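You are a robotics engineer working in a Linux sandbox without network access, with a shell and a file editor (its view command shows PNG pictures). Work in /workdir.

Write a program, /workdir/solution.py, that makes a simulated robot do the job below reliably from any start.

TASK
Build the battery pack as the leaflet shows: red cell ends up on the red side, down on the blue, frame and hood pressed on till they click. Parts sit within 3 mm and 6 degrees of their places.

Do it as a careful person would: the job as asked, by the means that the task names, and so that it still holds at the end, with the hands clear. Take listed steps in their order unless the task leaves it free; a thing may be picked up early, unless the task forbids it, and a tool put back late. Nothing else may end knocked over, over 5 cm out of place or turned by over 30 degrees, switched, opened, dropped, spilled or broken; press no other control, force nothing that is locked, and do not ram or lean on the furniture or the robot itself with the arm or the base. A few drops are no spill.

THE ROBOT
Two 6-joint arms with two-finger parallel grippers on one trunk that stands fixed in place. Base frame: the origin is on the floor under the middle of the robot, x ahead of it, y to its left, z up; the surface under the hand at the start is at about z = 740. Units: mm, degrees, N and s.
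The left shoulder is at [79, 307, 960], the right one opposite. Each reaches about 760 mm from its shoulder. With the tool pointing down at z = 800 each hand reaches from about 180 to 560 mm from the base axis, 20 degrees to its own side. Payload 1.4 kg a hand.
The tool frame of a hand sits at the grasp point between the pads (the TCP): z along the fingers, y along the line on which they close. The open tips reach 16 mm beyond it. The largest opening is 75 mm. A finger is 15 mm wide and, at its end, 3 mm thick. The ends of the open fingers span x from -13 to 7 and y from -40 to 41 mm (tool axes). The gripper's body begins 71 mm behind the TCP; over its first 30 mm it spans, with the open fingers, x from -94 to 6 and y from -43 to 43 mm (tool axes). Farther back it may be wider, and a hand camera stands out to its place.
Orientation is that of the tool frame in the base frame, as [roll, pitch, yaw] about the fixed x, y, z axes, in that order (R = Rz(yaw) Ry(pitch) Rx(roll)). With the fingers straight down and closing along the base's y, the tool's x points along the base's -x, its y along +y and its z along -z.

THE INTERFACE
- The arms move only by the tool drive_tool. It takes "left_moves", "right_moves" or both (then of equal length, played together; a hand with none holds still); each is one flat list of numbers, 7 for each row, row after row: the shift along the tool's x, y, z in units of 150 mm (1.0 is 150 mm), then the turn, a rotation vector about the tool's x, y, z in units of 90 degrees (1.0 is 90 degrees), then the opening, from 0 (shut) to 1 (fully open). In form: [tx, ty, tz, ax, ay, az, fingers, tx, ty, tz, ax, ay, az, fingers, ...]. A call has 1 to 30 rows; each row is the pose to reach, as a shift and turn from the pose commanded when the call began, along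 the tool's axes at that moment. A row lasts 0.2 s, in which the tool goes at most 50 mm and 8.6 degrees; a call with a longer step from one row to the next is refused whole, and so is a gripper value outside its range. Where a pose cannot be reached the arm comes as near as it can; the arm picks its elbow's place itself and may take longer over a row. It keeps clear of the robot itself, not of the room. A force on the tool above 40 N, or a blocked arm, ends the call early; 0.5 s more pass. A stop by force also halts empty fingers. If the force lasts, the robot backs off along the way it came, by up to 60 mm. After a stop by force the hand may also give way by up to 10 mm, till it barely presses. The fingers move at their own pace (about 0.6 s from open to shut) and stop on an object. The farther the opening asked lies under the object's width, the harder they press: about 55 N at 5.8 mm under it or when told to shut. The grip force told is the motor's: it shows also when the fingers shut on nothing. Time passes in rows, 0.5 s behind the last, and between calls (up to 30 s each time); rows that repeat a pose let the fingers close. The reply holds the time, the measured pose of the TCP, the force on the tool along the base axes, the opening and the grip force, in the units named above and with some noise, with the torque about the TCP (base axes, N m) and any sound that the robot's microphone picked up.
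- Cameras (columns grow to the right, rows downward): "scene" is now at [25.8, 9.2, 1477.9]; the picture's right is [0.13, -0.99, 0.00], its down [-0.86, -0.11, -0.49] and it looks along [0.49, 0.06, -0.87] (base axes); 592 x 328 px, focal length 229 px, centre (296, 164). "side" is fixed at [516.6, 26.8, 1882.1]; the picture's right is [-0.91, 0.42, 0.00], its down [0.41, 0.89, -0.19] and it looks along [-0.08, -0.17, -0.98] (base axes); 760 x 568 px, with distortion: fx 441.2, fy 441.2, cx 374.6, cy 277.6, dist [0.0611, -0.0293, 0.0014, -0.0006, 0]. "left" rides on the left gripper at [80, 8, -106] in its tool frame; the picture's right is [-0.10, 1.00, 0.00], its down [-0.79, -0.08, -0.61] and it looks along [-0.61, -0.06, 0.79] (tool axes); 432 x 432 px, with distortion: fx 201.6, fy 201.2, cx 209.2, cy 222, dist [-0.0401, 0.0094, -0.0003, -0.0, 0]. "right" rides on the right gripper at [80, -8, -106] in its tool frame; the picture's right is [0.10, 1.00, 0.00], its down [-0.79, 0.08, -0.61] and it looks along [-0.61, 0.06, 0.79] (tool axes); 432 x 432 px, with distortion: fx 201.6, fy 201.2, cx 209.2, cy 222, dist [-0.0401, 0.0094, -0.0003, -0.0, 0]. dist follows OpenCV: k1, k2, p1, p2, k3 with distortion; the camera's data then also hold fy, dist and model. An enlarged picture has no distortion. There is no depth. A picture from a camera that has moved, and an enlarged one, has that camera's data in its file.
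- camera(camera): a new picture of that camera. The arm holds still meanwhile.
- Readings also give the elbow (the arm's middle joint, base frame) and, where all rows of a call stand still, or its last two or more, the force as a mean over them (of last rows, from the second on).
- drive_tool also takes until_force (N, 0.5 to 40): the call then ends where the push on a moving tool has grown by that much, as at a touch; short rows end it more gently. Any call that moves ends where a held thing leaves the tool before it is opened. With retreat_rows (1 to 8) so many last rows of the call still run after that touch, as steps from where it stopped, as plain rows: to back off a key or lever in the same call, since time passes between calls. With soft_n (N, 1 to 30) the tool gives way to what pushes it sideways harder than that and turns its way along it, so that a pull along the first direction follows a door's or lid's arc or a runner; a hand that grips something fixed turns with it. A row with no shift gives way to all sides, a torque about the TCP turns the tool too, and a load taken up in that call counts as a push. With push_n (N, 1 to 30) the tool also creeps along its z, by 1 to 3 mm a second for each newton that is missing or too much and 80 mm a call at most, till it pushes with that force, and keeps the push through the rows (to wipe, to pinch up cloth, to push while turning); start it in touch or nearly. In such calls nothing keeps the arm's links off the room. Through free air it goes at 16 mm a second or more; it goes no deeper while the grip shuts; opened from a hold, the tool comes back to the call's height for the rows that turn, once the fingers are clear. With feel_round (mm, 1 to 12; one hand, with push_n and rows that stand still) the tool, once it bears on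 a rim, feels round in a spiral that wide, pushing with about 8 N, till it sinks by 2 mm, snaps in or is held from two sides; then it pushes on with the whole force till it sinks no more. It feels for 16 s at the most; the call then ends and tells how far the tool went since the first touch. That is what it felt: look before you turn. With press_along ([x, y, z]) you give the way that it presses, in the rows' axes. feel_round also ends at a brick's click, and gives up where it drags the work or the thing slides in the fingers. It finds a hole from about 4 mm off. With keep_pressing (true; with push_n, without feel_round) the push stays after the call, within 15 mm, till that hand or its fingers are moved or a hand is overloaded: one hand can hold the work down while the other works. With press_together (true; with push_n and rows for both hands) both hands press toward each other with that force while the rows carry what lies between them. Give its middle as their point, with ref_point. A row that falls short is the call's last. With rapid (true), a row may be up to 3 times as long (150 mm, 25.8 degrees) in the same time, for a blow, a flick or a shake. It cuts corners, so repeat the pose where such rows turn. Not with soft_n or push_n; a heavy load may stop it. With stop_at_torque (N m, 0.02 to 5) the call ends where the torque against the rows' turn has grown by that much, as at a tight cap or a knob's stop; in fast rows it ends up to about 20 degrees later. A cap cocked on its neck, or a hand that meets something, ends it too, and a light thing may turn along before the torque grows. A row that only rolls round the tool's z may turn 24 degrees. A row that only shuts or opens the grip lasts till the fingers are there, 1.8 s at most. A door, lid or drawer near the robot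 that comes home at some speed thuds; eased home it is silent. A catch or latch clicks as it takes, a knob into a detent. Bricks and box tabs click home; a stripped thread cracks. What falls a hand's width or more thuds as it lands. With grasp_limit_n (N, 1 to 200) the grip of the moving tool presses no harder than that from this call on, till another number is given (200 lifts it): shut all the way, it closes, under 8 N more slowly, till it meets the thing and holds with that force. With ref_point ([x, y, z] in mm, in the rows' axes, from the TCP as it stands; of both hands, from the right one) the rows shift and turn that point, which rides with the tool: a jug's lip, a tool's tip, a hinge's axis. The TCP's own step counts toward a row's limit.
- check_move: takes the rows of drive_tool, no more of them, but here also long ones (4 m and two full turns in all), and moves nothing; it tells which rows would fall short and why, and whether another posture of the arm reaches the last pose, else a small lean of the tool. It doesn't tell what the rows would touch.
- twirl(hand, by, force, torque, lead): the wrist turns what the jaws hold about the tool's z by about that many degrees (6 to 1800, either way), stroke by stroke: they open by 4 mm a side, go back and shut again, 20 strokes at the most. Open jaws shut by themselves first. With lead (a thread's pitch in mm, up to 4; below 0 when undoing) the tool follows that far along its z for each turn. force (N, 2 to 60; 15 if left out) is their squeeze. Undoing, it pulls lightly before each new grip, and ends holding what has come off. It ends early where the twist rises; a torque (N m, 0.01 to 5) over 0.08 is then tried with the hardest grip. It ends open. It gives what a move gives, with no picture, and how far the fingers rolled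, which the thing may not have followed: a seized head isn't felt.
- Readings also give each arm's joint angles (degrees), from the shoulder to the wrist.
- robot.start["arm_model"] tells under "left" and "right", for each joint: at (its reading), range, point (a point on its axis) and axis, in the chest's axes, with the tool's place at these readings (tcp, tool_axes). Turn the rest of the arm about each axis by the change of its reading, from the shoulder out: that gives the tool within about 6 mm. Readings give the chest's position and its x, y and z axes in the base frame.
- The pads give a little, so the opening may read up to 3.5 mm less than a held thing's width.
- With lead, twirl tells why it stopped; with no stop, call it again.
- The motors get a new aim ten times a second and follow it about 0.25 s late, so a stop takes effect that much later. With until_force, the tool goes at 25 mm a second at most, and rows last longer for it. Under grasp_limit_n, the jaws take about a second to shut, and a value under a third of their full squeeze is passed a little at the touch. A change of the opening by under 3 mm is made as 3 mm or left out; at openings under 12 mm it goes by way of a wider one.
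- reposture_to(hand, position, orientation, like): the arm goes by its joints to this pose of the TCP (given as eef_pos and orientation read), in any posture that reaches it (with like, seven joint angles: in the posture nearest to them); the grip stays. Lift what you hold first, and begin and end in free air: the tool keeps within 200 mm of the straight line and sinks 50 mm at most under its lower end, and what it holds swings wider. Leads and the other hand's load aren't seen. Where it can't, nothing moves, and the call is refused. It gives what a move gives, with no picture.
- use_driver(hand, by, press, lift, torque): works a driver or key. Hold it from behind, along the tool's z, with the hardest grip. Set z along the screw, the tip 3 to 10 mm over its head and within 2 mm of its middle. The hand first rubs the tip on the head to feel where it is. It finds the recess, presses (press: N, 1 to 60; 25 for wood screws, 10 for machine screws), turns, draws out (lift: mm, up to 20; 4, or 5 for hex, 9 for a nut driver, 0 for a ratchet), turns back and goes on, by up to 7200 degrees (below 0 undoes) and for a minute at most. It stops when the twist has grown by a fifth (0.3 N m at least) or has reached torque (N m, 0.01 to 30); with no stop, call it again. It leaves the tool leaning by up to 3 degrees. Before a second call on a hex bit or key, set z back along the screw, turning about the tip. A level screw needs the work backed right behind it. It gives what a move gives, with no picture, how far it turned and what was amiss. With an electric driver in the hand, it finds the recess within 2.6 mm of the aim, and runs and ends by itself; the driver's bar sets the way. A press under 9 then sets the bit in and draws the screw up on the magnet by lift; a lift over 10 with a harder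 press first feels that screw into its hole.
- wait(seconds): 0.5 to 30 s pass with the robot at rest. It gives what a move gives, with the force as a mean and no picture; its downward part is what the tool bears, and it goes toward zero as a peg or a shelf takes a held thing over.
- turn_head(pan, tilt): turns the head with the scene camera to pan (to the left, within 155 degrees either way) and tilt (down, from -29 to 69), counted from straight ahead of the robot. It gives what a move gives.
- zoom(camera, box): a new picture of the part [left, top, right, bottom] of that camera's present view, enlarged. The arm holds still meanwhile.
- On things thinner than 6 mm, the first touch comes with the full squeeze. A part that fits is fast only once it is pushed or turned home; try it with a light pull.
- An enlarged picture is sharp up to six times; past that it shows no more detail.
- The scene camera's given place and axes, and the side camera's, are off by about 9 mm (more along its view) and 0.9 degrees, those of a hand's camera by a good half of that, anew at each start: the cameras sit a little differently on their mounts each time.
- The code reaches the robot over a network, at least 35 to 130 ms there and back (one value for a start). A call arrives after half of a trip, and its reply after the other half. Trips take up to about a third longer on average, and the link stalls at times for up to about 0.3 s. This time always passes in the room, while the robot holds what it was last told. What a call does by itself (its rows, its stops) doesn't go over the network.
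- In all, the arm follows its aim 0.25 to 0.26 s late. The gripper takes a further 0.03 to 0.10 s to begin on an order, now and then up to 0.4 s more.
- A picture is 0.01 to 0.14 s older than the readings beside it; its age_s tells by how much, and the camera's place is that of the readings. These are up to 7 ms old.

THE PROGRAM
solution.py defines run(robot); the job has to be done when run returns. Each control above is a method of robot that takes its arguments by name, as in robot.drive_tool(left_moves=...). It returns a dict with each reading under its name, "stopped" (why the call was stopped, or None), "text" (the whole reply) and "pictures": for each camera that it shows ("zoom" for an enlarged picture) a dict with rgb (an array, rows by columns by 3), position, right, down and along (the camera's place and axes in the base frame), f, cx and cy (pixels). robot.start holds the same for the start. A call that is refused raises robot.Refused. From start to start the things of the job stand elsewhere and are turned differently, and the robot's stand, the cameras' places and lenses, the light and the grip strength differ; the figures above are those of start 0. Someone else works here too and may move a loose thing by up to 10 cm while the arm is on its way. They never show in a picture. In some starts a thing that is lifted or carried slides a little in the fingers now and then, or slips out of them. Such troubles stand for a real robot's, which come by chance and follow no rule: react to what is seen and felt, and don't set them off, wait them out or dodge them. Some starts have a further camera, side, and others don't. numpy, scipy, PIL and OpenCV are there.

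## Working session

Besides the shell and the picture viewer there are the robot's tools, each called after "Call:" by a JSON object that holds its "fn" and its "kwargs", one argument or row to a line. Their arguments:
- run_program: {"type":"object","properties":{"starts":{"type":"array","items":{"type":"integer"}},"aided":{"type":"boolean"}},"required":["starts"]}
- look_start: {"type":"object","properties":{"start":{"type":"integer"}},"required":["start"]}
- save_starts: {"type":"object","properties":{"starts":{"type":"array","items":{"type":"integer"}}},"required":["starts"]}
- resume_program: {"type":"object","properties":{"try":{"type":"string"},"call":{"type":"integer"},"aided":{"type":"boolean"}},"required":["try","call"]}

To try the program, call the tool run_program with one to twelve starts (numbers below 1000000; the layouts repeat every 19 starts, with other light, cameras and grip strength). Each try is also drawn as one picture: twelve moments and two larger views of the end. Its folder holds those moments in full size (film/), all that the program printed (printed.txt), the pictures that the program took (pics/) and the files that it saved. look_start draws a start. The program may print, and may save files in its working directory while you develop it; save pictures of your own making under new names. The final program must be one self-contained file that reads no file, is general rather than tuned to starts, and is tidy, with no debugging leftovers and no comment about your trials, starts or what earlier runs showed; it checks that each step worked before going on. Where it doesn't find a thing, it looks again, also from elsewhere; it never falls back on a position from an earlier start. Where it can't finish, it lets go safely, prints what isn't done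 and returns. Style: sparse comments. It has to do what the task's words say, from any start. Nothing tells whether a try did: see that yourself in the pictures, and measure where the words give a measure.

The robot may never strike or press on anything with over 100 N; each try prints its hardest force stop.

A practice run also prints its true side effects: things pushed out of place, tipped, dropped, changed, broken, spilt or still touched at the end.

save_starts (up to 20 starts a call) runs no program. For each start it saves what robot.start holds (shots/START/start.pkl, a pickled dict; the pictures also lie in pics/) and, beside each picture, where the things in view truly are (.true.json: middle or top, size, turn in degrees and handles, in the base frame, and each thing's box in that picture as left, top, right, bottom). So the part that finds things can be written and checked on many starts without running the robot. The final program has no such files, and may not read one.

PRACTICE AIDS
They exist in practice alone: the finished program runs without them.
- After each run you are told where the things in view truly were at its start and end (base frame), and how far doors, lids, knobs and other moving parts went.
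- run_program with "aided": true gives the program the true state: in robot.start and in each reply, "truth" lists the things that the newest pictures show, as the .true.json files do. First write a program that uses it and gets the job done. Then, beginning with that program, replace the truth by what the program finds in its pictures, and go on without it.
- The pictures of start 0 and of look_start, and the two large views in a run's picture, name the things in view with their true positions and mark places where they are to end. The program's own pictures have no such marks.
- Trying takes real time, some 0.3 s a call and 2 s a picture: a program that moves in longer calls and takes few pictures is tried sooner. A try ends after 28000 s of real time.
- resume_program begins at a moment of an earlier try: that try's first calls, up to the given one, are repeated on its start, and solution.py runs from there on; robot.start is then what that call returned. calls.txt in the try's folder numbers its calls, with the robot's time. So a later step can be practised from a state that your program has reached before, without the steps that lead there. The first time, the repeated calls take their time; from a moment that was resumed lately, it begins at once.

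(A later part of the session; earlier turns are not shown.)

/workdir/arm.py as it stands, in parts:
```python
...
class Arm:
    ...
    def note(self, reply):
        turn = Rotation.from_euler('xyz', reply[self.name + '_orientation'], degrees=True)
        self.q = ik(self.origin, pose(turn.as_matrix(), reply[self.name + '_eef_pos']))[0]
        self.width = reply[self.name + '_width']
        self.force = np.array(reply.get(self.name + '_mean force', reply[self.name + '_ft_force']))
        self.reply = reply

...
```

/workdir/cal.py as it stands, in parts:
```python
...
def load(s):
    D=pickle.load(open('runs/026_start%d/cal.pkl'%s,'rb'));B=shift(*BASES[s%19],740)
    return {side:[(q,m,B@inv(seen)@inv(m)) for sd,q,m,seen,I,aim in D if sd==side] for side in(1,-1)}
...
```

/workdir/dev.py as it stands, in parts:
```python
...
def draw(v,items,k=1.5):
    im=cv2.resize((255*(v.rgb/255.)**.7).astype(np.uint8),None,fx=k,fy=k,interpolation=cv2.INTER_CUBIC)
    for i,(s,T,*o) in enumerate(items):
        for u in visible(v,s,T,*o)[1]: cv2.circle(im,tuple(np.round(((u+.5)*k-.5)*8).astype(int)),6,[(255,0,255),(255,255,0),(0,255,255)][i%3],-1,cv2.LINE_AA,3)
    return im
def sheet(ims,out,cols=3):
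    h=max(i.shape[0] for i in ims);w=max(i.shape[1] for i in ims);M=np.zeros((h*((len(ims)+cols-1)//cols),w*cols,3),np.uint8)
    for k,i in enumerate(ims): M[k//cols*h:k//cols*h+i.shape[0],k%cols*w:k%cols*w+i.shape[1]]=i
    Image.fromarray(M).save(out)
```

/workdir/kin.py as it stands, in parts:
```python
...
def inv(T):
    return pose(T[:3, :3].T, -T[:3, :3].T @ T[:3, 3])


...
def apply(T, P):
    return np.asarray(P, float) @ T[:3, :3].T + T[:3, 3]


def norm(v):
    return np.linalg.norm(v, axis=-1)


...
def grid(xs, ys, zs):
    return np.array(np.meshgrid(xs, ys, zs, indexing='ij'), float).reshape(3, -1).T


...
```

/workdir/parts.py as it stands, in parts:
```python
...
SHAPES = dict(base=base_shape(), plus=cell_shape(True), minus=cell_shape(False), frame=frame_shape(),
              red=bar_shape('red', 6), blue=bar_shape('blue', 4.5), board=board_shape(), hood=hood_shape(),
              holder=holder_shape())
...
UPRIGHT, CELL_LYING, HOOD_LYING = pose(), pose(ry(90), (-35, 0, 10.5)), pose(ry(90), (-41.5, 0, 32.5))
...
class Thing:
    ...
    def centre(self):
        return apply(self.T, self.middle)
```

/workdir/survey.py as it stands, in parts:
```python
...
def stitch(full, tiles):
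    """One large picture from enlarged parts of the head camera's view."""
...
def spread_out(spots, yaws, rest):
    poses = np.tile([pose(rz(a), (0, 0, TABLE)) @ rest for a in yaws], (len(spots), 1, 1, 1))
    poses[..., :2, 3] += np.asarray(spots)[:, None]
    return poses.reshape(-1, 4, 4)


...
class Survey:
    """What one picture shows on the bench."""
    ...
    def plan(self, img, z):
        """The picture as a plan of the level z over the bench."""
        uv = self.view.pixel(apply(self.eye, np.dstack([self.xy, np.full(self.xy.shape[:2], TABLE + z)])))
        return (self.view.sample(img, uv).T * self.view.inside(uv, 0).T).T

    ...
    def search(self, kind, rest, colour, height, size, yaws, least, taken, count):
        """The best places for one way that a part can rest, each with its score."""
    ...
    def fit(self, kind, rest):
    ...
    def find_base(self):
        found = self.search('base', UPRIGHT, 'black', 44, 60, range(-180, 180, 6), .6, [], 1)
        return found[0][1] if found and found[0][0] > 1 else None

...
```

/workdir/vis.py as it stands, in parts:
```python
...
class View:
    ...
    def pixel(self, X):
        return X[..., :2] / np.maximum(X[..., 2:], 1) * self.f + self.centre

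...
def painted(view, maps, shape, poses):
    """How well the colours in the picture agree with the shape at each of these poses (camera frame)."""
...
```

```bash
cd /workdir && cat ts.py; cat dev.py; cat trace_.py; cat parts.py; ls runs/033_start38 | head -30; grep -h survey runs/033_start38/log.txt | head -3
```

```text
from survey import *
from dev import *
for fn in sys.argv[1:]:
    s=int(fn.split('start')[1].split('/')[0]);f,tiles=pickle.load(open(fn+'/survey.pkl','rb'))[:2];t0=time.time()
    S=Survey(View(stitch(f,tiles)));b=S.find_base();found=[b]+S.find_parts([k for k,_ in SEATS],[b]);tr=truth(s);out=[]
    d0=b.T[:2,3]-[t for t in tr if t.kind=='base'][0].T[:2,3]
    for t in found:
        c=min([u for u in tr if u.kind==t.kind],key=lambda u:norm(u.T[:3,3]-t.T[:3,3]));e=norm(t.T[:2,3]-c.T[:2,3]-d0)
        a=min(norm(untwist(inv(t.T)@c.T@m)[3:]) for m in symmetries(t.kind if t.kind!='holder' else 'frame'))
        out.append(f"{t.kind[:2]}{'!!' if e>15 or a>6 else ''}:{e:.0f}({t.note[0]*10:.0f},{t.note[1]*10:.0f})") if e>15 or a>6 or t.kind=='minus' or sum(t.note)<1.3 else 0
    print(s,len(found),'%.0fs'%(time.time()-t0),np.round(d0),' '.join(out),'| rej',[(t.kind[:2],int(lean(t.T)),round(float(sc),1)) for sc,t in S.all if t not in found and sc>1.3])
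import pickle,sys,json,glob,time
from parts import *
from PIL import Image
np.set_printoptions(precision=2,suppress=True,linewidth=200)
BASES={0:(580,-40),1:(580,10),2:(580,-90),3:(630,-140),4:(630,60),5:(680,60),6:(630,60),7:(630,-40),8:(680,-40),9:(630,160),10:(680,-40),11:(630,-90),12:(580,-40),13:(630,-140),14:(630,260),15:(630,60),16:(580,-40),17:(630,10),18:(630,60)}
def conv(t):
    n,c,y=t['name'],t['centre'],t['yaw'];p=(c[0],c[1],740)
    if 'cell' in n and 'holder' not in n: return Thing('minus',shift(c[0],c[1],744)) if t['tilt']>90 else Thing('plus',shift(*p))
    for k,kind,a in (('holder','holder',90),('frame','frame',90),('red bus','red',90),('blue bus','blue',-90),('board','board',90)):
        if k in n: return Thing(kind,pose(rz(y+a),p))
    if 'hood' in n: return Thing('hood',pose(rz(y-90)@ry(90),(c[0],c[1],772.5))@shift(0,0,-49.5))
def truth(s):
    seen={}
    for f in sorted(glob.glob(f'/workdir/shots/{s%19}/pics/*.true.json')):
        for t in json.load(open(f))['things']: seen[(t['name'],tuple(t['centre']))]=t
    out=[x for x in map(conv,seen.values()) if x]+[Thing('base',shift(*BASES[s%19],740))]
    if not any(t.kind=='holder' for t in out):
        c=[t for t in seen.values() if 'cell' in t['name'] and t['tilt']>90];m=np.mean([t['centre'] for t in c],0);R=rz(c[0]['yaw']+90)
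        out.append(Thing('holder',pose(R,(m[0],m[1],740))@shift(-8.3,0,0)))
    return out
def draw(v,items,k=1.5):
    im=cv2.resize((255*(v.rgb/255.)**.7).astype(np.uint8),None,fx=k,fy=k,interpolation=cv2.INTER_CUBIC)
    for i,(s,T,*o) in enumerate(items):
        for u in visible(v,s,T,*o)[1]: cv2.circle(im,tuple(np.round(((u+.5)*k-.5)*8).astype(int)),6,[(255,0,255),(255,255,0),(0,255,255)][i%3],-1,cv2.LINE_AA,3)
    return im
def sheet(ims,out,cols=3):
    h=max(i.shape[0] for i in ims);w=max(i.shape[1] for i in ims);M=np.zeros((h*((len(ims)+cols-1)//cols),w*cols,3),np.uint8)
    for k,i in enumerate(ims): M[k//cols*h:k//cols*h+i.shape[0],k%cols*w:k%cols*w+i.shape[1]]=i
    Image.fromarray(M).save(out)
import numpy as np,os,pickle,time
from dev import draw
from PIL import Image
_log=open('log.txt','w');_n=[0];T0=time.time();now=[0]
def log(*a,level=1):
    a=[('%.2f'%x if isinstance(x,(float,np.floating)) else x) for x in a]
    print(*a,file=_log,flush=True)
def snap(tag,view,items):
    _n[0]+=1;os.makedirs('s',exist_ok=True);Image.fromarray(draw(view,items,1.25)).save('s/%03d_%s.jpg'%(_n[0],tag),quality=88);return _n[0]
KNOWN=('time_s','left_','right_','chest','head ','right joints','left joints','stops so far')
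def extra(r):
    now[0]=r['time_s']
    for l in r['text'].split('\n'):
        if l and not l.startswith(KNOWN): log('  TEXT',r['time_s'],l[:300])
from vis import *  #dev

# Part frames: x across, y along, z up from the underside. The pack's frame lies on the bench, blue side at +x.
POCKETS = [(x, y) for x in (-13, 13) for y in (-26, 0, 26)]
PINS = [(x, y) for x in (-13, 13) for y in (-44, 44)]
STUD = 24.
CELLS, FLAT = ('plus', 'minus'), ('frame', 'red', 'blue', 'board')


def circle(x, y, r, zs, n=12):
    return np.array([(x + r * np.cos(a), y + r * np.sin(a), z) for z in zs for a in np.arange(n) * 2 * np.pi / n])


def border(x, y, z):
    return np.r_[grid((-x, x), np.linspace(-y, y, 9), z), grid(np.linspace(-x, x, 5), (-y, y), z)]


def base_shape():
    s = Shape()
    s.box(-54.1, 54.1, -84.2, 84.2, 0, 10, 't', 6)
    s.box(-34.9, -28.5, -56, 56, 14.2, 33.8)
    s.box(28.5, 34.9, -56, 56, 14.2, 33.8, 'tv')
    s.box(-28.5, 28.5, -55, 55, 10, 33, '')
    s.box(-28.4, 28.4, -50, 50, 33.8, 43.7, 'tv')
    for x, y in POCKETS:
        s.ring(x, y, 43.7, 10.9, 18)
    for k in (-1, 1):
        s.rod(0, 13 * k, 5, 43.7, 71)
        s.ring(0, 13 * k, 72, 4.4, 10)
        s.line((-43.5, 64.5 * k, 19.5), (43.5, 64.5 * k, 19.5), 6)
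        s.box(-43.5, 43.5, 57 * k, 64.5 * k, 10, 19.5, '')
        for j in (-1, 1):
            s.box(36 * k, 43.5 * k, 16 * j, 64.5 * j, 10, 19.5, '')
            s.line((43.5 * k, 16 * j, 19.5), (43.5 * k, 64.5 * j, 19.5), 6)
    s.paint('black', .5, grid(range(-24, 25, 8), range(-45, 46, 9), 44))
    s.paint('red', .5, grid((-34, -31), range(-52, 53, 8), 33.8))
    s.paint('red', -.3, border(47, 70, 12))
    return s


def cell_shape(red_up):
    s = Shape()
    red, plain, way = (70, 0, 1) if red_up else (0, 70, -1)
    s.rod(0, 0, 10.55, 1, 69)
    for z, r, n in ((.1, 9.9, 24), (0, 8.7, 16), (55.7, 10.55, 28), (63.9, 10.55, 28), (69.9, 9.8, 24), (70, 4.6, 10)):
        s.ring(0, 0, plain + way * z, r, n)
    body, cap = circle(0, 0, 8, plain + way * np.arange(12, 48, 5)), circle(0, 0, 9, [red - 3 * way])
    s.paint('green', .7 if red_up else 1., body, body * (1, 1, 0) / 8)
    s.paint('green', -.2, circle(0, 0, 5, [plain]), (0, 0, -way))
    s.paint('red', -.7, circle(0, 0, 7.5, [plain]), (0, 0, -way))
    if red_up:
        s.paint('red', .3, cap, cap * (1, 1, 0) / 9)
        s.paint('red', .2, circle(0, 0, 7.5, [red]))
    return s


def frame_shape():
    s = Shape()
    s.box(-28.5, 28.5, -50, 50, 0, 12)
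    for x, y in POCKETS:
        s.ring(x, y, 12, 12.3, 20)
    for x, y in PINS:
        s.rod(x, y, 2, 12, 18)
        s.ring(x, y, 19, 1.2, 6)
    s.paint('white', 1, np.r_[border(26, 47, 12), grid(0, (-40, -13, 13, 40), 12)])
    s.paint('white', -.5, border(39, 60, 6))
    s.paint('white', -.5, [(x, y, 6) for x, y in POCKETS])
    return s


def bar_shape(colour, r):
    s = Shape()
    s.box(-10, 10, -49.5, 49.5, 0, 8)
    s.rect(-4.1, 4.1, -35.6, 35.6, 8)
    for y in (-44, 44):
        s.ring(0, y, 8, 2.9, 10)
    s.rod(0, STUD, r, 8, 26.5)
    s.ring(0, STUD, 28, r - 1.5, 14)
    s.ring(0, STUD, 26.5, r, 14)
    s.paint(colour, 1, border(7.5, 47, 8))
    s.paint(colour, -.7, border(18, 58, 4))
    s.paint('yellow', .15, [(0, STUD, z) for z in (16, 20, 24, 28)])
    return s


def board_shape():
    s = Shape()
    s.box(-24, 24, -36, 36, 0, 3)
    s.box(-10.9, 10.9, -6.8, 6.8, 3, 18.8, gap=2)
    s.rect(-8, 8, -4, 4, 18.8, 2)
    for x, y, r, colour in ((-13, STUD, 7.5, 'red'), (13, -STUD, 6, 'blue')):
        s.ring(x, y, 3, r, 16)
        s.ring(x, y, 3, r + 2.9, 20)
        s.paint(colour, .2, circle(x, y, r + 1.5, [3]))
    s.paint('green', .7, border(22, 34, 3))
    s.paint('green', -.6, border(30, 42, 2))
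    s.paint('white', .1, border(9.5, 5.5, 18.8))
    return s


def handle_shape():
    s = Shape()
    s.box(-5.3, 5.3, -21.8, 21.8, 83, 99, gap=2)
    return s


def hood_shape():
    s = handle_shape()
    s.box(-32.5, 32.5, -54, 54, 0, 83, gap=3)
    for k in (-1, 1):
        s.paint('clear', .4, grid(31 * k, np.linspace(-50, 50, 7), np.linspace(4, 79, 5)), (k, 0, 0))
        s.paint('clear', .2, grid(np.linspace(-29, 29, 5), 52 * k, np.linspace(4, 79, 5)), (0, k, 0))
    s.paint('black', .2, grid(0, range(-16, 17, 4), 98))
    s.paint('black', -.2, grid(0, range(-16, 17, 4), -15), (0, 0, -1))
    return s


def holder_shape():
    s = Shape()
    s.box(-50, 50, -75, 75, 0, 22, gap=4)
    s.paint('yellow', 1, np.r_[border(47, 72, 22), border(8, 65, 22)])
    s.paint('yellow', -.7, border(66, 90, 11))
    return s


def finger_section(z):
    """Back edge (x) and thickness of a finger at this z of the tool."""
    return np.interp(z, (-60, -18.7, 16), (-72, -36.8, -5.2)), np.interp(z, (-60, -31.7, -11.4, 16), (25, 15.8, 7.5, 2.9))


def finger_outline(width):
    s = Shape()
    flank = [(5.4, 3.06, 14.5), (5.6, 7.48, -11.35), (5.8, 15.78, -31.66)]
    inner = [(4.2, 3.95, -36.66), (7.1, .18, 3.34), (5.3, 0, 16), (-5.2, 0, 16), (-17.2, 0, 3.34), (-36.8, 1.25, -18.66)]
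    for k in (-1, 1):
        for chain, gap in ((flank, 2), (inner, 2.5), ([(5.3, 0, 16), (5.3, 2, 16)], .4)):
            chain = (np.array(chain) + (0, width / 2, 0)) * (1, k, 1)
            for a, b in zip(chain, chain[1:]):
                s.line(a, b, gap)
    return s


def gripper_shape(width, whole=False):
    s = Shape()
    s.box(-94, 8, -60, 60, -100, -58, '')
    if whole:
        s.box(-90, 2, -46, 46, -260, -100, '')
        s.box(0, 105, -28, 28, -128, -84, '')
    levels = (16.5, 12, 7, 1, -6, -13, -21, -30, -40, -50, -60)
    for z1, z0 in zip(levels, levels[1:]):
        back, thick = finger_section(z0)
        for k in (-1, 1):
            s.box(back, 7, k * width / 2, k * (width / 2 + thick), z0, z1, '')
    return s


SHAPES = dict(base=base_shape(), plus=cell_shape(True), minus=cell_shape(False), frame=frame_shape(),
              red=bar_shape('red', 6), blue=bar_shape('blue', 4.5), board=board_shape(), hood=hood_shape(),
              holder=holder_shape())
HANDLE = handle_shape()
NAMES = dict(plus='cell with its red end up', minus='cell with its red end down', frame='frame', red='red bus bar',
             blue='blue bus bar', board='circuit board', hood='hood')
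SEATS = ([('minus', shift(13, y, 14)) for y in (0, -26, 26)] + [('plus', shift(-13, y, 14)) for y in (0, -26, 26)] +
         [('frame', shift(0, 0, 72)), ('blue', pose(rz(180), (13, 0, 84))), ('red', shift(-13, 0, 84)),
          ('board', shift(0, 0, 92)), ('hood', shift(0, 0, 34))])
UPRIGHT, CELL_LYING, HOOD_LYING = pose(), pose(ry(90), (-35, 0, 10.5)), pose(ry(90), (-41.5, 0, 32.5))
HOOD_ON_END = pose(rx(90), (0, 41.5, 54))


def symmetries(kind):
    return np.array([pose(rz(a)) for a in range(0, 360, 10 if kind in CELLS else 180 if kind in ('frame', 'hood') else 360)])


class Thing:
    def __init__(self, kind, T, shape=None):
        self.kind, self.T, self.shape = kind, T, shape or SHAPES[kind]
        self.rough = T  # where the head camera saw it; None once a hand camera has
        self.middle = np.mean(self.shape.bounds(), 0)

    @property
    def centre(self):
        return apply(self.T, self.middle)
calls.txt
film
film.png
log.txt
pics
printed.txt
s
solution.py
survey0.pkl
survey1.pkl
survey10.pkl
survey11.pkl
survey12.pkl
survey13.pkl
survey14.pkl
survey15.pkl
survey16.pkl
survey17.pkl
survey18.pkl
survey19.pkl
survey2.pkl
survey20.pkl
survey21.pkl
survey22.pkl
survey23.pkl
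survey24.pkl
survey25.pkl
survey26.pkl
survey27.pkl
survey28.pkl
survey [('board', [429, -392], 0), ('red', [469, -228], 0), ('blue', [430, -145], 0), ('hood', [557, -468], 89), ('frame', [327, 65], 0), ('plus', [531, 360], 0), ('holder', [490, 199], 0), ('minus', [520, 247], 0), ('plus', [426, -30], 0), ('plus', [623, 89], 0), ('minus', [510, 146], 0), ('minus', [466, 201], 0)]
survey [('board', [425, -397], 0), ('red', [466, -232], 0), ('blue', [427, -148], 0), ('hood', [552, -474], 89), ('frame', [325, 65], 0), ('holder', [487, 199], 0), ('plus', [529, 362], 0), ('plus', [423, -32], 0), ('minus', [517, 248], 0), ('plus', [620, 88], 0), ('minus', [463, 202], 0)]
survey [('holder', [485, 196], 0), ('red', [466, -228], 0), ('board', [427, -391], 0), ('blue', [427, -145], 0), ('hood', [554, -468], 89), ('frame', [323, 65], 0), ('plus', [526, 356], 0), ('plus', [618, 85], 0), ('plus', [422, -31], 0), ('minus', [619, 180], 89)]
```

```bash
cd /workdir && cat vis.py kin.py
```

```text
from kin import *  #dev


class Shape:
    """Boxes and upright rods, with the edges and colours that a picture shows of them."""

    def __init__(self):
        self.points, self.tangents, self.boxes, self.rods, self.paints = [], [], [], [], []

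    def paint(self, colour, weight, points, normals=(0, 0, 1)):
        points = np.array(points, float)
        self.paints.append((colour, weight, points, np.broadcast_to(normals, points.shape)))

    def line(self, a, b, gap=2.5):
        a, b = np.array(a, float), np.array(b, float)
        n = max(1, int(norm(b - a) / gap + .37))
        self.points += list(a + np.outer((np.arange(n) + .5) / n, b - a))
        self.tangents += [(b - a) / norm(b - a)] * n

    def rect(self, x0, x1, y0, y1, z, gap=2.5):
        corners = [(x0, y0, z), (x1, y0, z), (x1, y1, z), (x0, y1, z)]
        for i in range(4):
            self.line(corners[i - 1], corners[i], gap)

    def ring(self, x, y, z, r, n=24):
        for a in np.arange(n) * 2 * np.pi / n:
            self.points.append(np.array([x + r * np.cos(a), y + r * np.sin(a), z]))
            self.tangents.append(np.array([-np.sin(a), np.cos(a), 0]))

    def box(self, x0, x1, y0, y1, z0, z1, edges='tbv', gap=2.5):
        """edges: those of the top (t), of the bottom (b) and the vertical ones (v)."""
        self.boxes.append(np.array([[min(x0, x1), min(y0, y1), z0], [max(x0, x1), max(y0, y1), z1]], float))
        if 't' in edges:
            self.rect(x0, x1, y0, y1, z1, gap)
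        if 'b' in edges:
            self.rect(x0, x1, y0, y1, z0, gap)
        if 'v' in edges:
            for x, y, _ in grid((x0, x1), (y0, y1), 0):
                self.line((x, y, z0), (x, y, z1), gap * .7)

    def rod(self, x, y, r, z0, z1):
        self.rods.append((x, y, r, z0, z1))

    def joined(self, other, at):
        """This shape with another one standing at that point."""
        s = Shape()
        s.points, s.tangents = self.points + [p + at for p in other.points], self.tangents + other.tangents
        s.boxes += self.boxes + [box + at for box in other.boxes]
        s.rods = self.rods + [tuple(np.add(rod, (at[0], at[1], 0, at[2], at[2]))) for rod in other.rods]
        return s

    def edges(self, eye):
        points, tangents = list(self.points), list(self.tangents)
        for x, y, r, z0, z1 in self.rods:
            d = eye[:2] - (x, y)
            middle, half = np.arctan2(d[1], d[0]), np.arccos(min(1, r / norm(d)))
            n = int((z1 - z0) / 1.7 + .37)
            for a in (middle - half, middle + half):
                points += [(x + r * np.cos(a), y + r * np.sin(a), z0 + (z1 - z0) * (k + .5) / n) for k in range(n)]
                tangents += [(0, 0, 1.)] * n
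        return np.array(points), np.array(tangents)

    def hides(self, eye, P, grow=-.25):
        d = P - eye
        d = np.where(np.abs(d) < 1e-9, 1e-9, d)
        end = 1 - (.8 + 2 * max(grow, 0)) / norm(d)
        out = np.zeros(len(P), bool)
        for lo, hi in self.boxes:
            a, b = (lo - grow - eye) / d, (hi + grow - eye) / d
            out |= np.maximum(np.minimum(a, b).max(1), 0) < np.minimum(np.maximum(a, b).min(1), end)
        A = (d[:, :2] ** 2).sum(1)
        for x, y, r, z0, z1 in self.rods:
            e = eye[:2] - (x, y)
            B = d[:, :2] @ e
            s = np.sqrt(np.maximum(B * B - A * (e @ e - (r + grow) ** 2), 0))
            a, b = (z0 - grow - eye[2]) / d[:, 2], (z1 + grow - eye[2]) / d[:, 2]
            enter = np.maximum(np.maximum((-B - s) / A, np.minimum(a, b)), 0)
            out |= enter < np.minimum(np.minimum((s - B) / A, np.maximum(a, b)), end)
        return out

    def distance(self, P):
        gaps = [np.maximum(lo - P, P - hi) for lo, hi in self.boxes]
        gaps += [np.stack([norm(P[..., :2] - (x, y)) - r, np.maximum(z0 - P[..., 2], P[..., 2] - z1)], -1)
                 for x, y, r, z0, z1 in self.rods]
        return np.min([norm(np.maximum(d, 0)) + np.minimum(d.max(-1), 0) for d in gaps], 0)

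    def bounds(self):
        corners = self.boxes + [np.array([[x - r, y - r, z0], [x + r, y + r, z1]]) for x, y, r, z0, z1 in self.rods]
        return np.min(corners, (0, 1)), np.max(corners, (0, 1))

    def corners(self):
        return grid(*np.transpose(self.bounds()))


def ramp(x, lo, hi):
    return np.clip((x - lo) / (hi - lo), 0, 1).astype(np.float32)


def camera_pose(picture):
    u, _, v = np.linalg.svd(np.array([picture['right'], picture['down'], picture['along']]).T)
    return pose(u @ v, picture['position'])


class View:
    def __init__(self, picture):
        self.rgb, self.f, self.centre = picture['rgb'], picture['f'], np.array([picture['cx'], picture['cy']]) - .5
        self.cam = camera_pose(picture)
        self.size = np.array(self.rgb.shape[1::-1])
        self.img = cv2.GaussianBlur(self.rgb.astype(np.float32), (0, 0), .9)
        self.gx = cv2.Sobel(self.img, cv2.CV_32F, 1, 0, scale=.125)
        self.gy = cv2.Sobel(self.img, cv2.CV_32F, 0, 1, scale=.125)
        self.level = cv2.GaussianBlur(self.img.mean(2), (0, 0), 2) + 25
        self.edge_maps = []

    def colours(self, bench):
        """How much each pixel looks like each colour, given the colour of the bench top."""
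        r, g, b = np.moveaxis(self.img / bench.astype(np.float32) + .08, 2, 0)
        s = (r + g + b) / 3
        grey = ramp((np.maximum(np.maximum(r, g), b) - np.minimum(np.minimum(r, g), b)) / s, .42, .28)
        tint = (b - r) / s
        return dict(red=ramp((r - 1.25 * np.maximum(g, b)) / s, .15, .5),
                    blue=ramp((b - np.maximum(r, g)) / s, .22, .5),
                    green=ramp((g - r) / s, .12, .3) * ramp((g - b) / s, -.1, 0),
                    yellow=ramp((g - b) / s, .3, .55) * ramp((r - g) / s, 0, .15),
                    white=ramp(s, 1.35, 1.7) * grey, black=ramp(s, .75, .6) * grey,
                    clear=ramp(tint, .05, .13) * ramp(tint, .55, .4) * ramp((b - g) / s, -.01, .04),
                    bench=ramp(np.hypot(r - g, b - g) / s, .13, .08) * ramp(s, .55, .65) * ramp(s, 1.6, 1.45))

    def pixel(self, X):
        return X[..., :2] / np.maximum(X[..., 2:], 1) * self.f + self.centre

    def inside(self, uv, rim=3):
        return ((uv > rim) & (uv < self.size - 1 - rim)).all(-1)

    @staticmethod
    def sample(img, uv):
        uv = uv.astype(np.float32)
        return cv2.remap(img, uv[..., 0], uv[..., 1], cv2.INTER_LINEAR, borderMode=cv2.BORDER_REPLICATE)

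    @staticmethod
    def strength(across, along, level):
        w = np.maximum(across - 1.5 * along - .6, 0) / level
        return w * w / (w * w + .045 ** 2)

    def peaks(self, uv, n, reach):
        """Offsets and strengths of the edges that cross each normal."""
        s = np.arange(-reach - 1, reach + 2.)
        t = n[:, ::-1] * (-1, 1)
        at = uv[:, None] + s[None, :, None] * n[:, None]
        gx = sum(self.sample(self.gx, at + k * t[:, None]) for k in (-1.5, 0, 1.5)) / 3
        gy = sum(self.sample(self.gy, at + k * t[:, None]) for k in (-1.5, 0, 1.5)) / 3
        across, along = (norm(gx * d[:, None, :1] + gy * d[:, None, 1:]) for d in (n, t))
        a, b, c = across[:, :-2], across[:, 1:-1], across[:, 2:]
        top = (b > a) & (b >= c) & self.inside(at[:, 1:-1])
        return (s[1:-1] + top * .5 * (a - c) / np.minimum(a - 2 * b + c, -1e-6),
                top * self.strength(across, along, self.sample(self.level, at))[:, 1:-1])

    def edge_map(self, k):
        """Nearness of edges whose normal points the k-th of eight ways."""
        for a in np.arange(len(self.edge_maps), 8) * np.pi / 8:
            c, s = np.float32(np.cos(a)), np.float32(np.sin(a))
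            w = self.strength(norm(self.gx * c + self.gy * s), norm(self.gy * c - self.gx * s), self.level)
            w = cv2.GaussianBlur(cv2.dilate(w, np.ones((3, 3))), (0, 0), 1.2)
            self.edge_maps.append(w - .5 * cv2.GaussianBlur(w, (0, 0), 7))
        return self.edge_maps[k]


def painted(view, maps, shape, poses):
    """How well the colours in the picture agree with the shape at each of these poses (camera frame)."""
    total = np.zeros(len(poses))
    for colour, weight, P, N in shape.paints:
        turned = poses[:, :3, :3].transpose(0, 2, 1)
        X = P @ turned + poses[:, None, :3, 3]
        uv = view.pixel(X)
        u, v = np.moveaxis(np.clip(np.round(uv), 0, view.size - 1).astype(int), 2, 0)
        seen = (((N @ turned) * X).sum(2) < -.15 * norm(X)) & view.inside(uv, 0)
        total += weight * ((maps[colour][v, u] * seen).sum(1) + .2) / (seen.sum(1) + .5)
    return total


def visible(view, shape, T, others=()):
    """Edge points of the shape at T (camera frame) that nothing hides, with their pixels and normals."""
    eye = inv(T)[:3, 3]
    P, tangents = shape.edges(eye)
    X = apply(T, P)
    uv = view.pixel(X)
    t = view.pixel(X + .1 * tangents @ T[:3, :3].T) - uv
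    ok = (X[:, 2] > 20) & view.inside(uv) & (norm(t) * X[:, 2] > .025 * view.f) & ~shape.hides(eye, P)
    for other, at in others:
        ok[ok] = ~other.hides(inv(at)[:3, 3], apply(inv(at), X[ok]), .4)
    return P[ok], uv[ok], (t[ok] / norm(t[ok])[:, None])[:, ::-1] * (-1, 1)


def match(offsets, strengths, guess, sigma):
    k = strengths * np.exp(-.5 * ((offsets - guess[:, None]) / sigma) ** 2)
    total = k.sum(1) + 1e-9
    return (k * offsets).sum(1) / total, total / (total + .15)


def refine(view, shape, T, spread, others=(), reach=(8, 4, 3), prior=None):
    """Fit a pose to the picture's edges; spread is how far (mm, degrees) it may lie from the prior.

    Gives the pose, the share of the edges that were found, and the information matrix of the fit.
    """
    prior = T if prior is None else prior
    stiff = np.diag(1 / np.square(spread))
    for r in reach:
        P, uv, n = visible(view, shape, T, others)
        if len(P) < 12:
            return T, 0., stiff
        offsets, strengths = view.peaks(uv, n, r)
        X = apply(T, P)
        slope = np.c_[n, -(n * X[:, :2]).sum(1) / X[:, 2]] * view.f / X[:, 2:] @ T[:3, :3]
        J, x, x0 = np.c_[slope, np.cross(P, slope) * DEG], np.zeros(6), untwist(inv(T) @ prior)
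        for sigma in np.geomspace(r * .55, max(.8, r * .2), 6):
            target, weight = match(offsets, strengths, J @ x, sigma)
            weighted = J.T * weight / (4 * sigma ** 2)
            information = weighted @ J + stiff
            x = np.linalg.solve(information, weighted @ target + stiff @ x0)
        T = T @ twist(x)
    return T, float(match(offsets, strengths, J @ x, 1.)[1].mean()), information


def slide(view, shape, poses, span, others=()):
    """Of these poses, each slid across the picture by up to span pixels, the one whose edges agree best."""
    span = int(np.clip(span, 3, 150))
    pad = span + 1
    maps = [np.pad(view.edge_map(k), pad) for k in range(8)]
    g = np.arange(-span, span + 1) / span
    bias = 1 - .1 * (g[:, None] ** 2 + g ** 2)
    best = (0, poses[0])
    for T in poses:
        P, uv, n = visible(view, shape, T, others)
        if len(P) < 12:
            continue
        ways = np.round(np.arctan2(n[:, 1], n[:, 0]) / np.pi * 8).astype(int) % 8
        total = bias * sum(maps[k][v:v + 2 * span + 1, u:u + 2 * span + 1]
                           for (u, v), k in zip(np.round(uv).astype(int) + 1, ways)) / (len(P) + 20)
        v, u = np.unravel_index(total.argmax(), total.shape)
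        if total[v, u] > best[0]:
            step = np.array([u - span, v - span, 0]) * apply(T, P)[:, 2].mean() / view.f
            best = (total[v, u], shift(*step) @ T)
    return best[1]
"""Builds the battery pack: cells, frame, bus bars, board and hood, each guided home by a hand camera."""
import re

import cv2
import numpy as np
from scipy.linalg import block_diag
from scipy.spatial.transform import Rotation

DEG = np.pi / 180
TABLE = 740.
JOINT_LOW = np.array([-140, -88, 2, -88, -80, -118])
JOINT_HIGH = np.array([140, 118, 175, 88, 80, 118])
STIFFNESS = np.array([80, 80, 80, 10, 10, 10]) * 1000 * DEG ** 2  # N mm for a degree squared
WRIST = np.array([44, 0, 166.3])
LINK_RADII = [50, 50, 50, 50, 36, 36]


def rx(a):
    c, s = np.cos(a * DEG), np.sin(a * DEG)
    return np.array([[1, 0, 0], [0, c, -s], [0, s, c]])


def ry(a):
    c, s = np.cos(a * DEG), np.sin(a * DEG)
    return np.array([[c, 0, s], [0, 1, 0], [-s, 0, c]])


def rz(a):
    c, s = np.cos(a * DEG), np.sin(a * DEG)
    return np.array([[c, -s, 0], [s, c, 0], [0, 0, 1]])


def pose(R=None, p=(0, 0, 0)):
    T = np.eye(4)
    if R is not None:
        T[:3, :3] = R
    T[:3, 3] = p
    return T


def shift(x, y, z):
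    return pose(None, (x, y, z))


def inv(T):
    return pose(T[:3, :3].T, -T[:3, :3].T @ T[:3, 3])


def twist(v):
    return pose(Rotation.from_rotvec(np.array(v[3:], float), degrees=True).as_matrix(), v[:3])


def untwist(T):
    return np.r_[T[:3, 3], Rotation.from_matrix(T[:3, :3]).as_rotvec(degrees=True)]


def apply(T, P):
    return np.asarray(P, float) @ T[:3, :3].T + T[:3, 3]


def norm(v):
    return np.linalg.norm(v, axis=-1)


def lean(T):
    return np.arccos(np.clip(T[2, 2], -1, 1)) / DEG


def grid(xs, ys, zs):
    return np.array(np.meshgrid(xs, ys, zs, indexing='ij'), float).reshape(3, -1).T


def tool(azimuth, tilt, roll=0):
    """Fingers down, then tilted outward toward the azimuth."""
    return rz(azimuth) @ ry(180 - tilt) @ rz(roll)


def fk(foot, q):
    """Pose of the tool of an arm whose first joint stands at foot."""
    R = rz(q[0])
    p = foot + R @ (20, 0, 0)
    for angle, link in zip(q[1:4], ((0, 0, 264), (-60, 0, 245), (0, 0, 74))):
        R = R @ ry(angle)
        p = p + R @ link
    R = R @ rx(q[4]) @ rz(q[5])
    return pose(R, p + R @ WRIST)


def ik(foot, T):
    """Joint angles for one pose or many, and how much room (about mm) they leave to the arm's limits."""
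    R = T[..., :3, :3]
    x, y, z = np.moveaxis(T[..., :3, 3] - R @ WRIST - foot, -1, 0)
    azimuth = np.arctan2(y, x)
    c, s = np.cos(azimuth)[..., None], np.sin(azimuth)[..., None]
    ahead, left = c * R[..., 0, :] + s * R[..., 1, :], c * R[..., 1, :] - s * R[..., 0, :]
    pitch = np.arctan2(ahead[..., 2], R[..., 2, 2]) % (2 * np.pi)
    r, z = np.hypot(x, y) - 20 - 74 * np.sin(pitch), z - 74 * np.cos(pitch)
    upper, fore, span = 264, 252.24, np.hypot(r, z)
    bend = np.arccos(np.clip((span ** 2 - upper ** 2 - fore ** 2) / (2 * upper * fore), -1, 1))
    shoulder = np.arctan2(r, z) - np.arctan2(fore * np.sin(bend), upper + fore * np.cos(bend))
    elbow = bend + 13.76 * DEG
    q = np.stack([azimuth, shoulder, elbow, pitch - shoulder - elbow, -np.arcsin(np.clip(left[..., 2], -1, 1)),
                  np.arctan2(left[..., 0], left[..., 1])], -1) / DEG
    return q, np.minimum(upper + fore - span, 2 * np.minimum(q - JOINT_LOW, JOINT_HIGH - q).min(-1))


def links(foot, q):
    """Middles of spheres with LINK_RADII that fill the forearm and the wrist's motor, for one posture or many."""
    azimuth, shoulder, elbow, wrist = np.moveaxis(q[..., :4, None] * DEG, -2, 0)
    fore, hand, motor = np.array([(0, 84, 168, 252, 252, 252), (0, 0, 0, 0, 74, 74), (0, 0, 0, 0, 45, 80)])
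    bend, pitch = shoulder + elbow - 13.76 * DEG, shoulder + elbow + wrist
    r = 20 + 264 * np.sin(shoulder) + fore * np.sin(bend) + hand * np.sin(pitch) - motor * np.cos(pitch)
    z = 264 * np.cos(shoulder) + fore * np.cos(bend) + hand * np.cos(pitch) + motor * np.sin(pitch)
    return foot + np.stack([r * np.cos(azimuth), r * np.sin(azimuth), z], -1)


def jacobian(q, point=(0, 0, 0)):
    """Shift (mm) of a point of the tool and its turn (degrees), in base axes, for each degree of each joint."""
    T = fk(0, q) @ shift(*point)
    local = np.array([untwist(inv(T) @ fk(0, q + step) @ shift(*point)) for step in np.eye(6) * .01]).T * 100
    return np.r_[T[:3, :3] @ local[:3], T[:3, :3] @ local[3:]]
```

```bash
cd /workdir && cat > sv.py <<'E'
# sv.py OUT file.pkl[:x,y] ... crops of survey pictures round a table point
from survey import *
from dev import *
ims=[]
for a in sys.argv[2:]:
    fn,_,p=a.partition(':');v=View(stitch(*pickle.load(open(fn,'rb'))[:2]))
    im=(255*(v.rgb/255.)**.8).astype(np.uint8)
    if p:
        p=[float(x) for x in p.split(',')];u,w=v.pixel(apply(inv(v.cam),(p[0],p[1],750))).astype(int);h=int(p[2]) if len(p)>2 else 110
        im=cv2.resize(np.pad(im,((h,h),(h,h),(0,0)))[w:w+2*h,u:u+2*h],(440,440),interpolation=cv2.INTER_CUBIC)
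    ims.append(im)
sheet(ims,sys.argv[1],min(3,len(ims)))
E
python3 sv.py /tmp/a.png runs/033_start38/survey5.pkl:553,117 runs/033_start38/survey1.pkl:553,117 runs/033_start38/survey27.pkl:553,117 runs/033_start40/survey10.pkl:562,69 runs/033_start41/survey10.pkl:515,-62 runs/033_start43/survey10.pkl:501,399; for s in 40 41 43; do echo == $s; grep -h "FORCED\|TROUBLE\|TAKE\|PROPPED\|TEXT" runs/033_start$s/log.txt | uniq | cut -c1-150 | head -60; done
```

```text
== 40
TAKE minus right final q [47.4  52.8  75.07  8.37  5.15  5.32] cost 3.33 [66.9]
FORCED DROP at [561.32   1.72 896.24]
TROUBLE forced drop [87.7]
TAKE minus right final q [53.74 55.92 69.11 11.03  2.59  2.69] cost 3.49 [102.2]
TAKE minus right final q [53.07 67.69 54.45  1.91  2.58  1.67] cost 5.10 [172.1]
FORCED DROP at [541.81 144.4  876.05]
TROUBLE forced drop [192.6]
TAKE minus right stage q [ 38.13  61.18  67.67  17.89 -14.36 -20.71] cost 22.45 [208.7]
TAKE minus left final q [-45.76  45.18 103.49  47.65 -14.96  41.39] cost 5.86 [277.0]
TROUBLE the cell with its red end down is not seen [343.7]
TROUBLE the cell with its red end down is not seen [359.3]
== 41
TAKE minus right final q [31.96 54.26 71.63 10.09  1.42  1.35] cost 3.67 [70.9]
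FORCED DROP at [619.51 -50.17 877.71]
TROUBLE forced drop [91.1]
TAKE minus right final q [37.46 57.86 67.24  6.88 -1.83 -1.76] cost 3.99 [105.7]
TAKE minus right final q [35.33 70.52 51.05 -1.56 -3.99 -2.43] cost 6.59 [192.3]
FORCED DROP at [662.55  -7.45 885.92]
TROUBLE forced drop [220.5]
TAKE minus right stage q [29.38 50.87 92.79 -7.17  6.84  7.15] cost 21.65 [235.8]
TROUBLE the cell with its red end down is not where it was [282.7]
TAKE minus right stage q [28.09 68.89 46.68 44.65  2.75  7.58] cost 24.57 [298.6]
TAKE minus right final q [ 29.29  37.98 134.55  27.82  32.81 -55.62] cost 5.44 [377.1]
TROUBLE the cell with its red end down is not seen [428.9]
TROUBLE the cell with its red end down is not seen [441.9]
== 43
TAKE minus left final q [  5.82  33.56 126.39 -39.82   5.09   2.83] cost 4.90 [68.1]
FORCED DROP at [606.09 272.1  915.82]
TROUBLE forced drop [107.5]
TAKE minus left final q [  6.32  41.81 109.81 -31.62  -3.11  -1.97] cost 4.82 [120.8]
TAKE minus left final q [ -4.38  37.73 117.96 -35.66  -3.79  -2.2 ] cost 5.37 [178.5]
FORCED DROP at [622.37 235.55 884.49]
TROUBLE forced drop [197.9]
TAKE minus left stage q [-6.43 69.33 50.99 23.96  5.61  7.75] cost 22.94 [211.6]
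  TEXT 253.50 stopped in row 11 (left hand): the held thing left the tool; the commanded pose is now the measured one
TROUBLE the left arm was stopped [253.5]
TAKE minus left stage q [-4.62 69.63 50.31 24.72  8.11 11.25] cost 29.09 [268.4]
TAKE minus left final q [ 14.15  48.05  97.56  50.22  15.48 -43.29] cost 6.11 [341.7]
TAKE minus left stage q [-15.83  75.47  47.1   11.6  -29.72 -38.31] cost 28.70 [384.1]
TROUBLE the cell with its red end down is not where it was [403.5]
TAKE minus left stage q [-16.4   75.46  47.06  11.87 -30.07 -38.73] cost 34.69 [418.9]
TROUBLE the cell with its red end down is not where it was [450.2]
TAKE minus left stage q [-16.14  75.03  48.11  10.49 -28.65 -37.17] cost 40.46 [465.4]
TROUBLE the cell with its red end down does not sit in the fingers [508.5]
TAKE minus left final q [ -3.85  58.69  76.24  65.82   7.1  -18.07] cost 6.37 [544.0]
TAKE plus left final q [-27.    40.97 103.7  -15.32 -13.34 -10.64] cost 4.20 [606.5]
FORCED DROP at [613.89  65.64 879.84]
TROUBLE forced drop [632.0]
TAKE plus left final q [-20.17  26.07 136.86 -38.8   -0.15  -0.07] cost 4.48 [646.7]
TAKE plus left final q [ 23.6   23.35 142.15 -41.41   3.07   1.89] cost 4.72 [710.5]
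  TEXT 732.00 stopped in row 4 (left hand): the held thing left the tool; the commanded pose is now the measured one
TROUBLE the left arm was stopped [732.0]
TAKE plus left stage q [-29.99  51.19  83.3   20.85 -13.9  -27.62] cost 20.54 [743.5]
TAKE plus right final q [ 53.07  45.34 103.39  49.3   12.82 -34.28] cost 6.08 [815.1]
TROUBLE the cell with its red end up is not seen [905.4]
TROUBLE the cell with its red end up is not seen [920.8]
```

View /tmp/a.png

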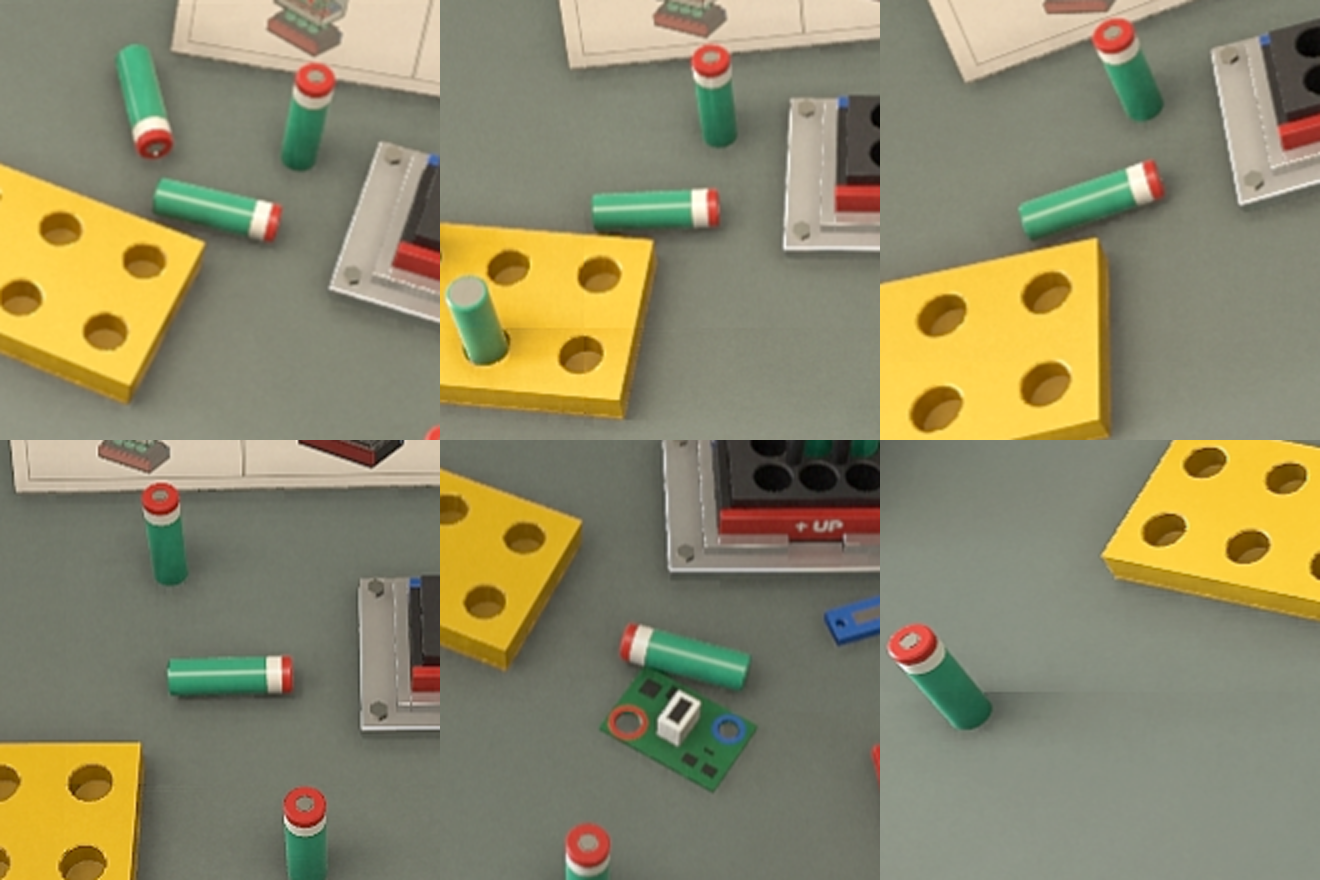

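```bash
cd /workdir
cat > tl.py <<'E'
from survey import *
from dev import *
for fn in sys.argv[1:]:
    S=Survey(View(stitch(*pickle.load(open(fn,'rb'))[:2])));b=S.find_base()
    if not b: print(fn,'no base');continue
    how=list(S.SOUGHT[-1]);how[-1]=.4
    t0=time.time();c=S.search(*how,[b],12)
    print(fn,'%.1fs'%(time.time()-t0),[(np.round(t.centre[:2]).astype(int).tolist(),round(float(t.note[0]),2),round(float(t.note[1]),2)) for s,t in c if s>.9])
E
python3 tl.py runs/033_start38/survey{1,2,5,27}.pkl runs/033_start40/survey{1,2,10}.pkl runs/033_start41/survey{1,2,10}.pkl runs/033_start43/survey{1,2,5,12,14}.pkl
```

```text
runs/033_start38/survey1.pkl 0.8s [([552, 375], 0.62, 0.45)]
runs/033_start38/survey2.pkl 0.9s [([549, 374], 0.62, 0.47), ([644, 93], 0.55, 0.37)]
runs/033_start38/survey5.pkl 0.9s [([644, 93], 0.56, 0.4), ([549, 374], 0.63, 0.43), ([554, 122], 0.47, 0.48), ([619, 185], 0.7, 0.81)]
runs/033_start38/survey27.pkl 0.8s [([555, 374], 0.58, 0.63)]
runs/033_start40/survey1.pkl 0.9s [([658, 107], 0.57, 0.37), ([457, 297], 0.46, 0.91)]
runs/033_start40/survey2.pkl 0.7s [([660, 105], 0.56, 0.51), ([459, 295], 0.46, 0.91), ([437, 187], 0.45, 0.54)]
runs/033_start40/survey10.pkl 0.9s [([658, 107], 0.58, 0.37), ([457, 297], 0.46, 0.91)]
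runs/033_start41/survey1.pkl 0.8s [([491, -254], 0.45, 0.91), ([511, 204], 0.47, 0.91), ([512, -74], 0.48, 0.83), ([461, -63], 0.47, 0.6), ([672, 111], 0.48, 0.46), ([592, 84], 0.48, 0.75)]
runs/033_start41/survey2.pkl 0.7s [([497, -254], 0.47, 0.88), ([516, 207], 0.48, 0.91), ([517, -71], 0.49, 0.81), ([465, -60], 0.48, 0.68), ([665, 111], 0.45, 0.76), ([597, 87], 0.48, 0.77)]
runs/033_start41/survey10.pkl 0.7s [([491, -254], 0.46, 0.91), ([511, 204], 0.47, 0.91), ([513, -74], 0.47, 0.84), ([461, -63], 0.47, 0.7)]
runs/033_start43/survey1.pkl 1.1s [([594, 79], 0.52, 0.82), ([507, 149], 0.49, 0.91), ([731, 170], 0.76, 0.82), ([407, 51], 0.48, 0.7), ([669, 391], 0.57, 0.53)]
runs/033_start43/survey2.pkl 1.2s [([491, 483], 0.61, 0.67), ([594, 79], 0.52, 0.82), ([507, 149], 0.49, 0.91), ([731, 170], 0.75, 0.82), ([407, 53], 0.48, 0.59), ([693, 220], 0.62, 0.81)]
runs/033_start43/survey5.pkl 1.1s [([493, 479], 0.65, 0.66), ([597, 76], 0.5, 0.8), ([508, 145], 0.47, 0.91), ([406, 47], 0.46, 0.74), ([732, 167], 0.78, 0.82), ([695, 225], 0.64, 0.81)]
runs/033_start43/survey12.pkl 1.1s [([408, 50], 0.48, 0.62), ([510, 410], 0.48, 0.42), ([552, 58], 0.79, 0.81)]
runs/033_start43/survey14.pkl 1.1s [([513, 408], 0.58, 0.7)]
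```

```bash
cd /workdir && cat > tl2.py <<'E'
from survey import *
from dev import *
ims=[]
for fn,p in (('033_start38/survey1',(558,120)),('033_start40/survey1',(566,72)),('033_start41/survey10',(519,-60))):
    S=Survey(View(stitch(*pickle.load(open('runs/%s.pkl'%fn,'rb'))[:2])))
    spots=grid(range(p[0]-20,p[0]+21,2),range(p[1]-20,p[1]+21,2),0)[:,:2]
    P=spread_out(spots,range(0,360,10),CELL_LYING);sc=painted(S.view,S.maps,SHAPES['plus'],S.eye@P);k=sc.argmax()
    print(fn,sc[k],apply(P[k],(0,0,35)),[(c,w,round(float(painted(S.view,S.maps,type('s',(),dict(paints=[(c,1,a,b)])),S.eye@P[[k]])[0]),2)) for c,w,a,b in SHAPES['plus'].paints])
    s,t=S.fit('plus',P[k]);print('  ',s,t.note,t.centre)
    lv=S.plan(S.maps['green'],12);i=np.unravel_index(norm(S.xy-apply(P[k],(0,0,35))[:2]).argmin(),lv.shape);print('  dense',cv2.blur(lv,(7,7))[i],cv2.dilate(cv2.blur(lv,(7,7)),np.ones((7,7)))[i],S.bench[i])
    u,w=S.view.pixel(apply(S.eye,t.centre)).astype(int)
    im=draw(S.view,[(t.shape,S.eye@t.T)],4);ims.append(im[4*w-200:4*w+200,4*u-200:4*u+200])
sheet(ims,'/tmp/a.png')
E
python3 tl2.py
```

```text
033_start38/survey1 0.7713238964752449 [562.  128.  750.5] [('green', 0.7, 0.99), ('green', -0.2, 0.02), ('red', -0.7, 0.02), ('red', 0.3, 0.04), ('red', 0.2, 0.4)]
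   0.0 (0.4244562102419269, np.float64(0.402726728406418)) [564.93 127.09 750.54]
  dense 0.9124983 0.942133 True
033_start40/survey1 0.8045926555991173 [550.   64.  750.5] [('green', 0.7, 0.89), ('green', -0.2, 0.05), ('red', -0.7, 0.02), ('red', 0.3, 0.4), ('red', 0.2, 0.4)]
   0.0 (0.39252588400613464, np.float64(0.4848276965746575)) [544.45  63.66 750.48]
  dense 0.98926127 0.9978888 True
033_start41/survey10 0.8835209605525908 [515.  -76.  750.5] [('green', 0.7, 0.96), ('green', -0.2, 0.27), ('red', -0.7, 0.02), ('red', 0.3, 0.66), ('red', 0.2, 0.4)]
   1.312595596900858 (0.47504157382333256, np.float64(0.8375540230775254)) [512.54 -73.8  750.47]
  dense 0.9690626 0.9690626 True
```

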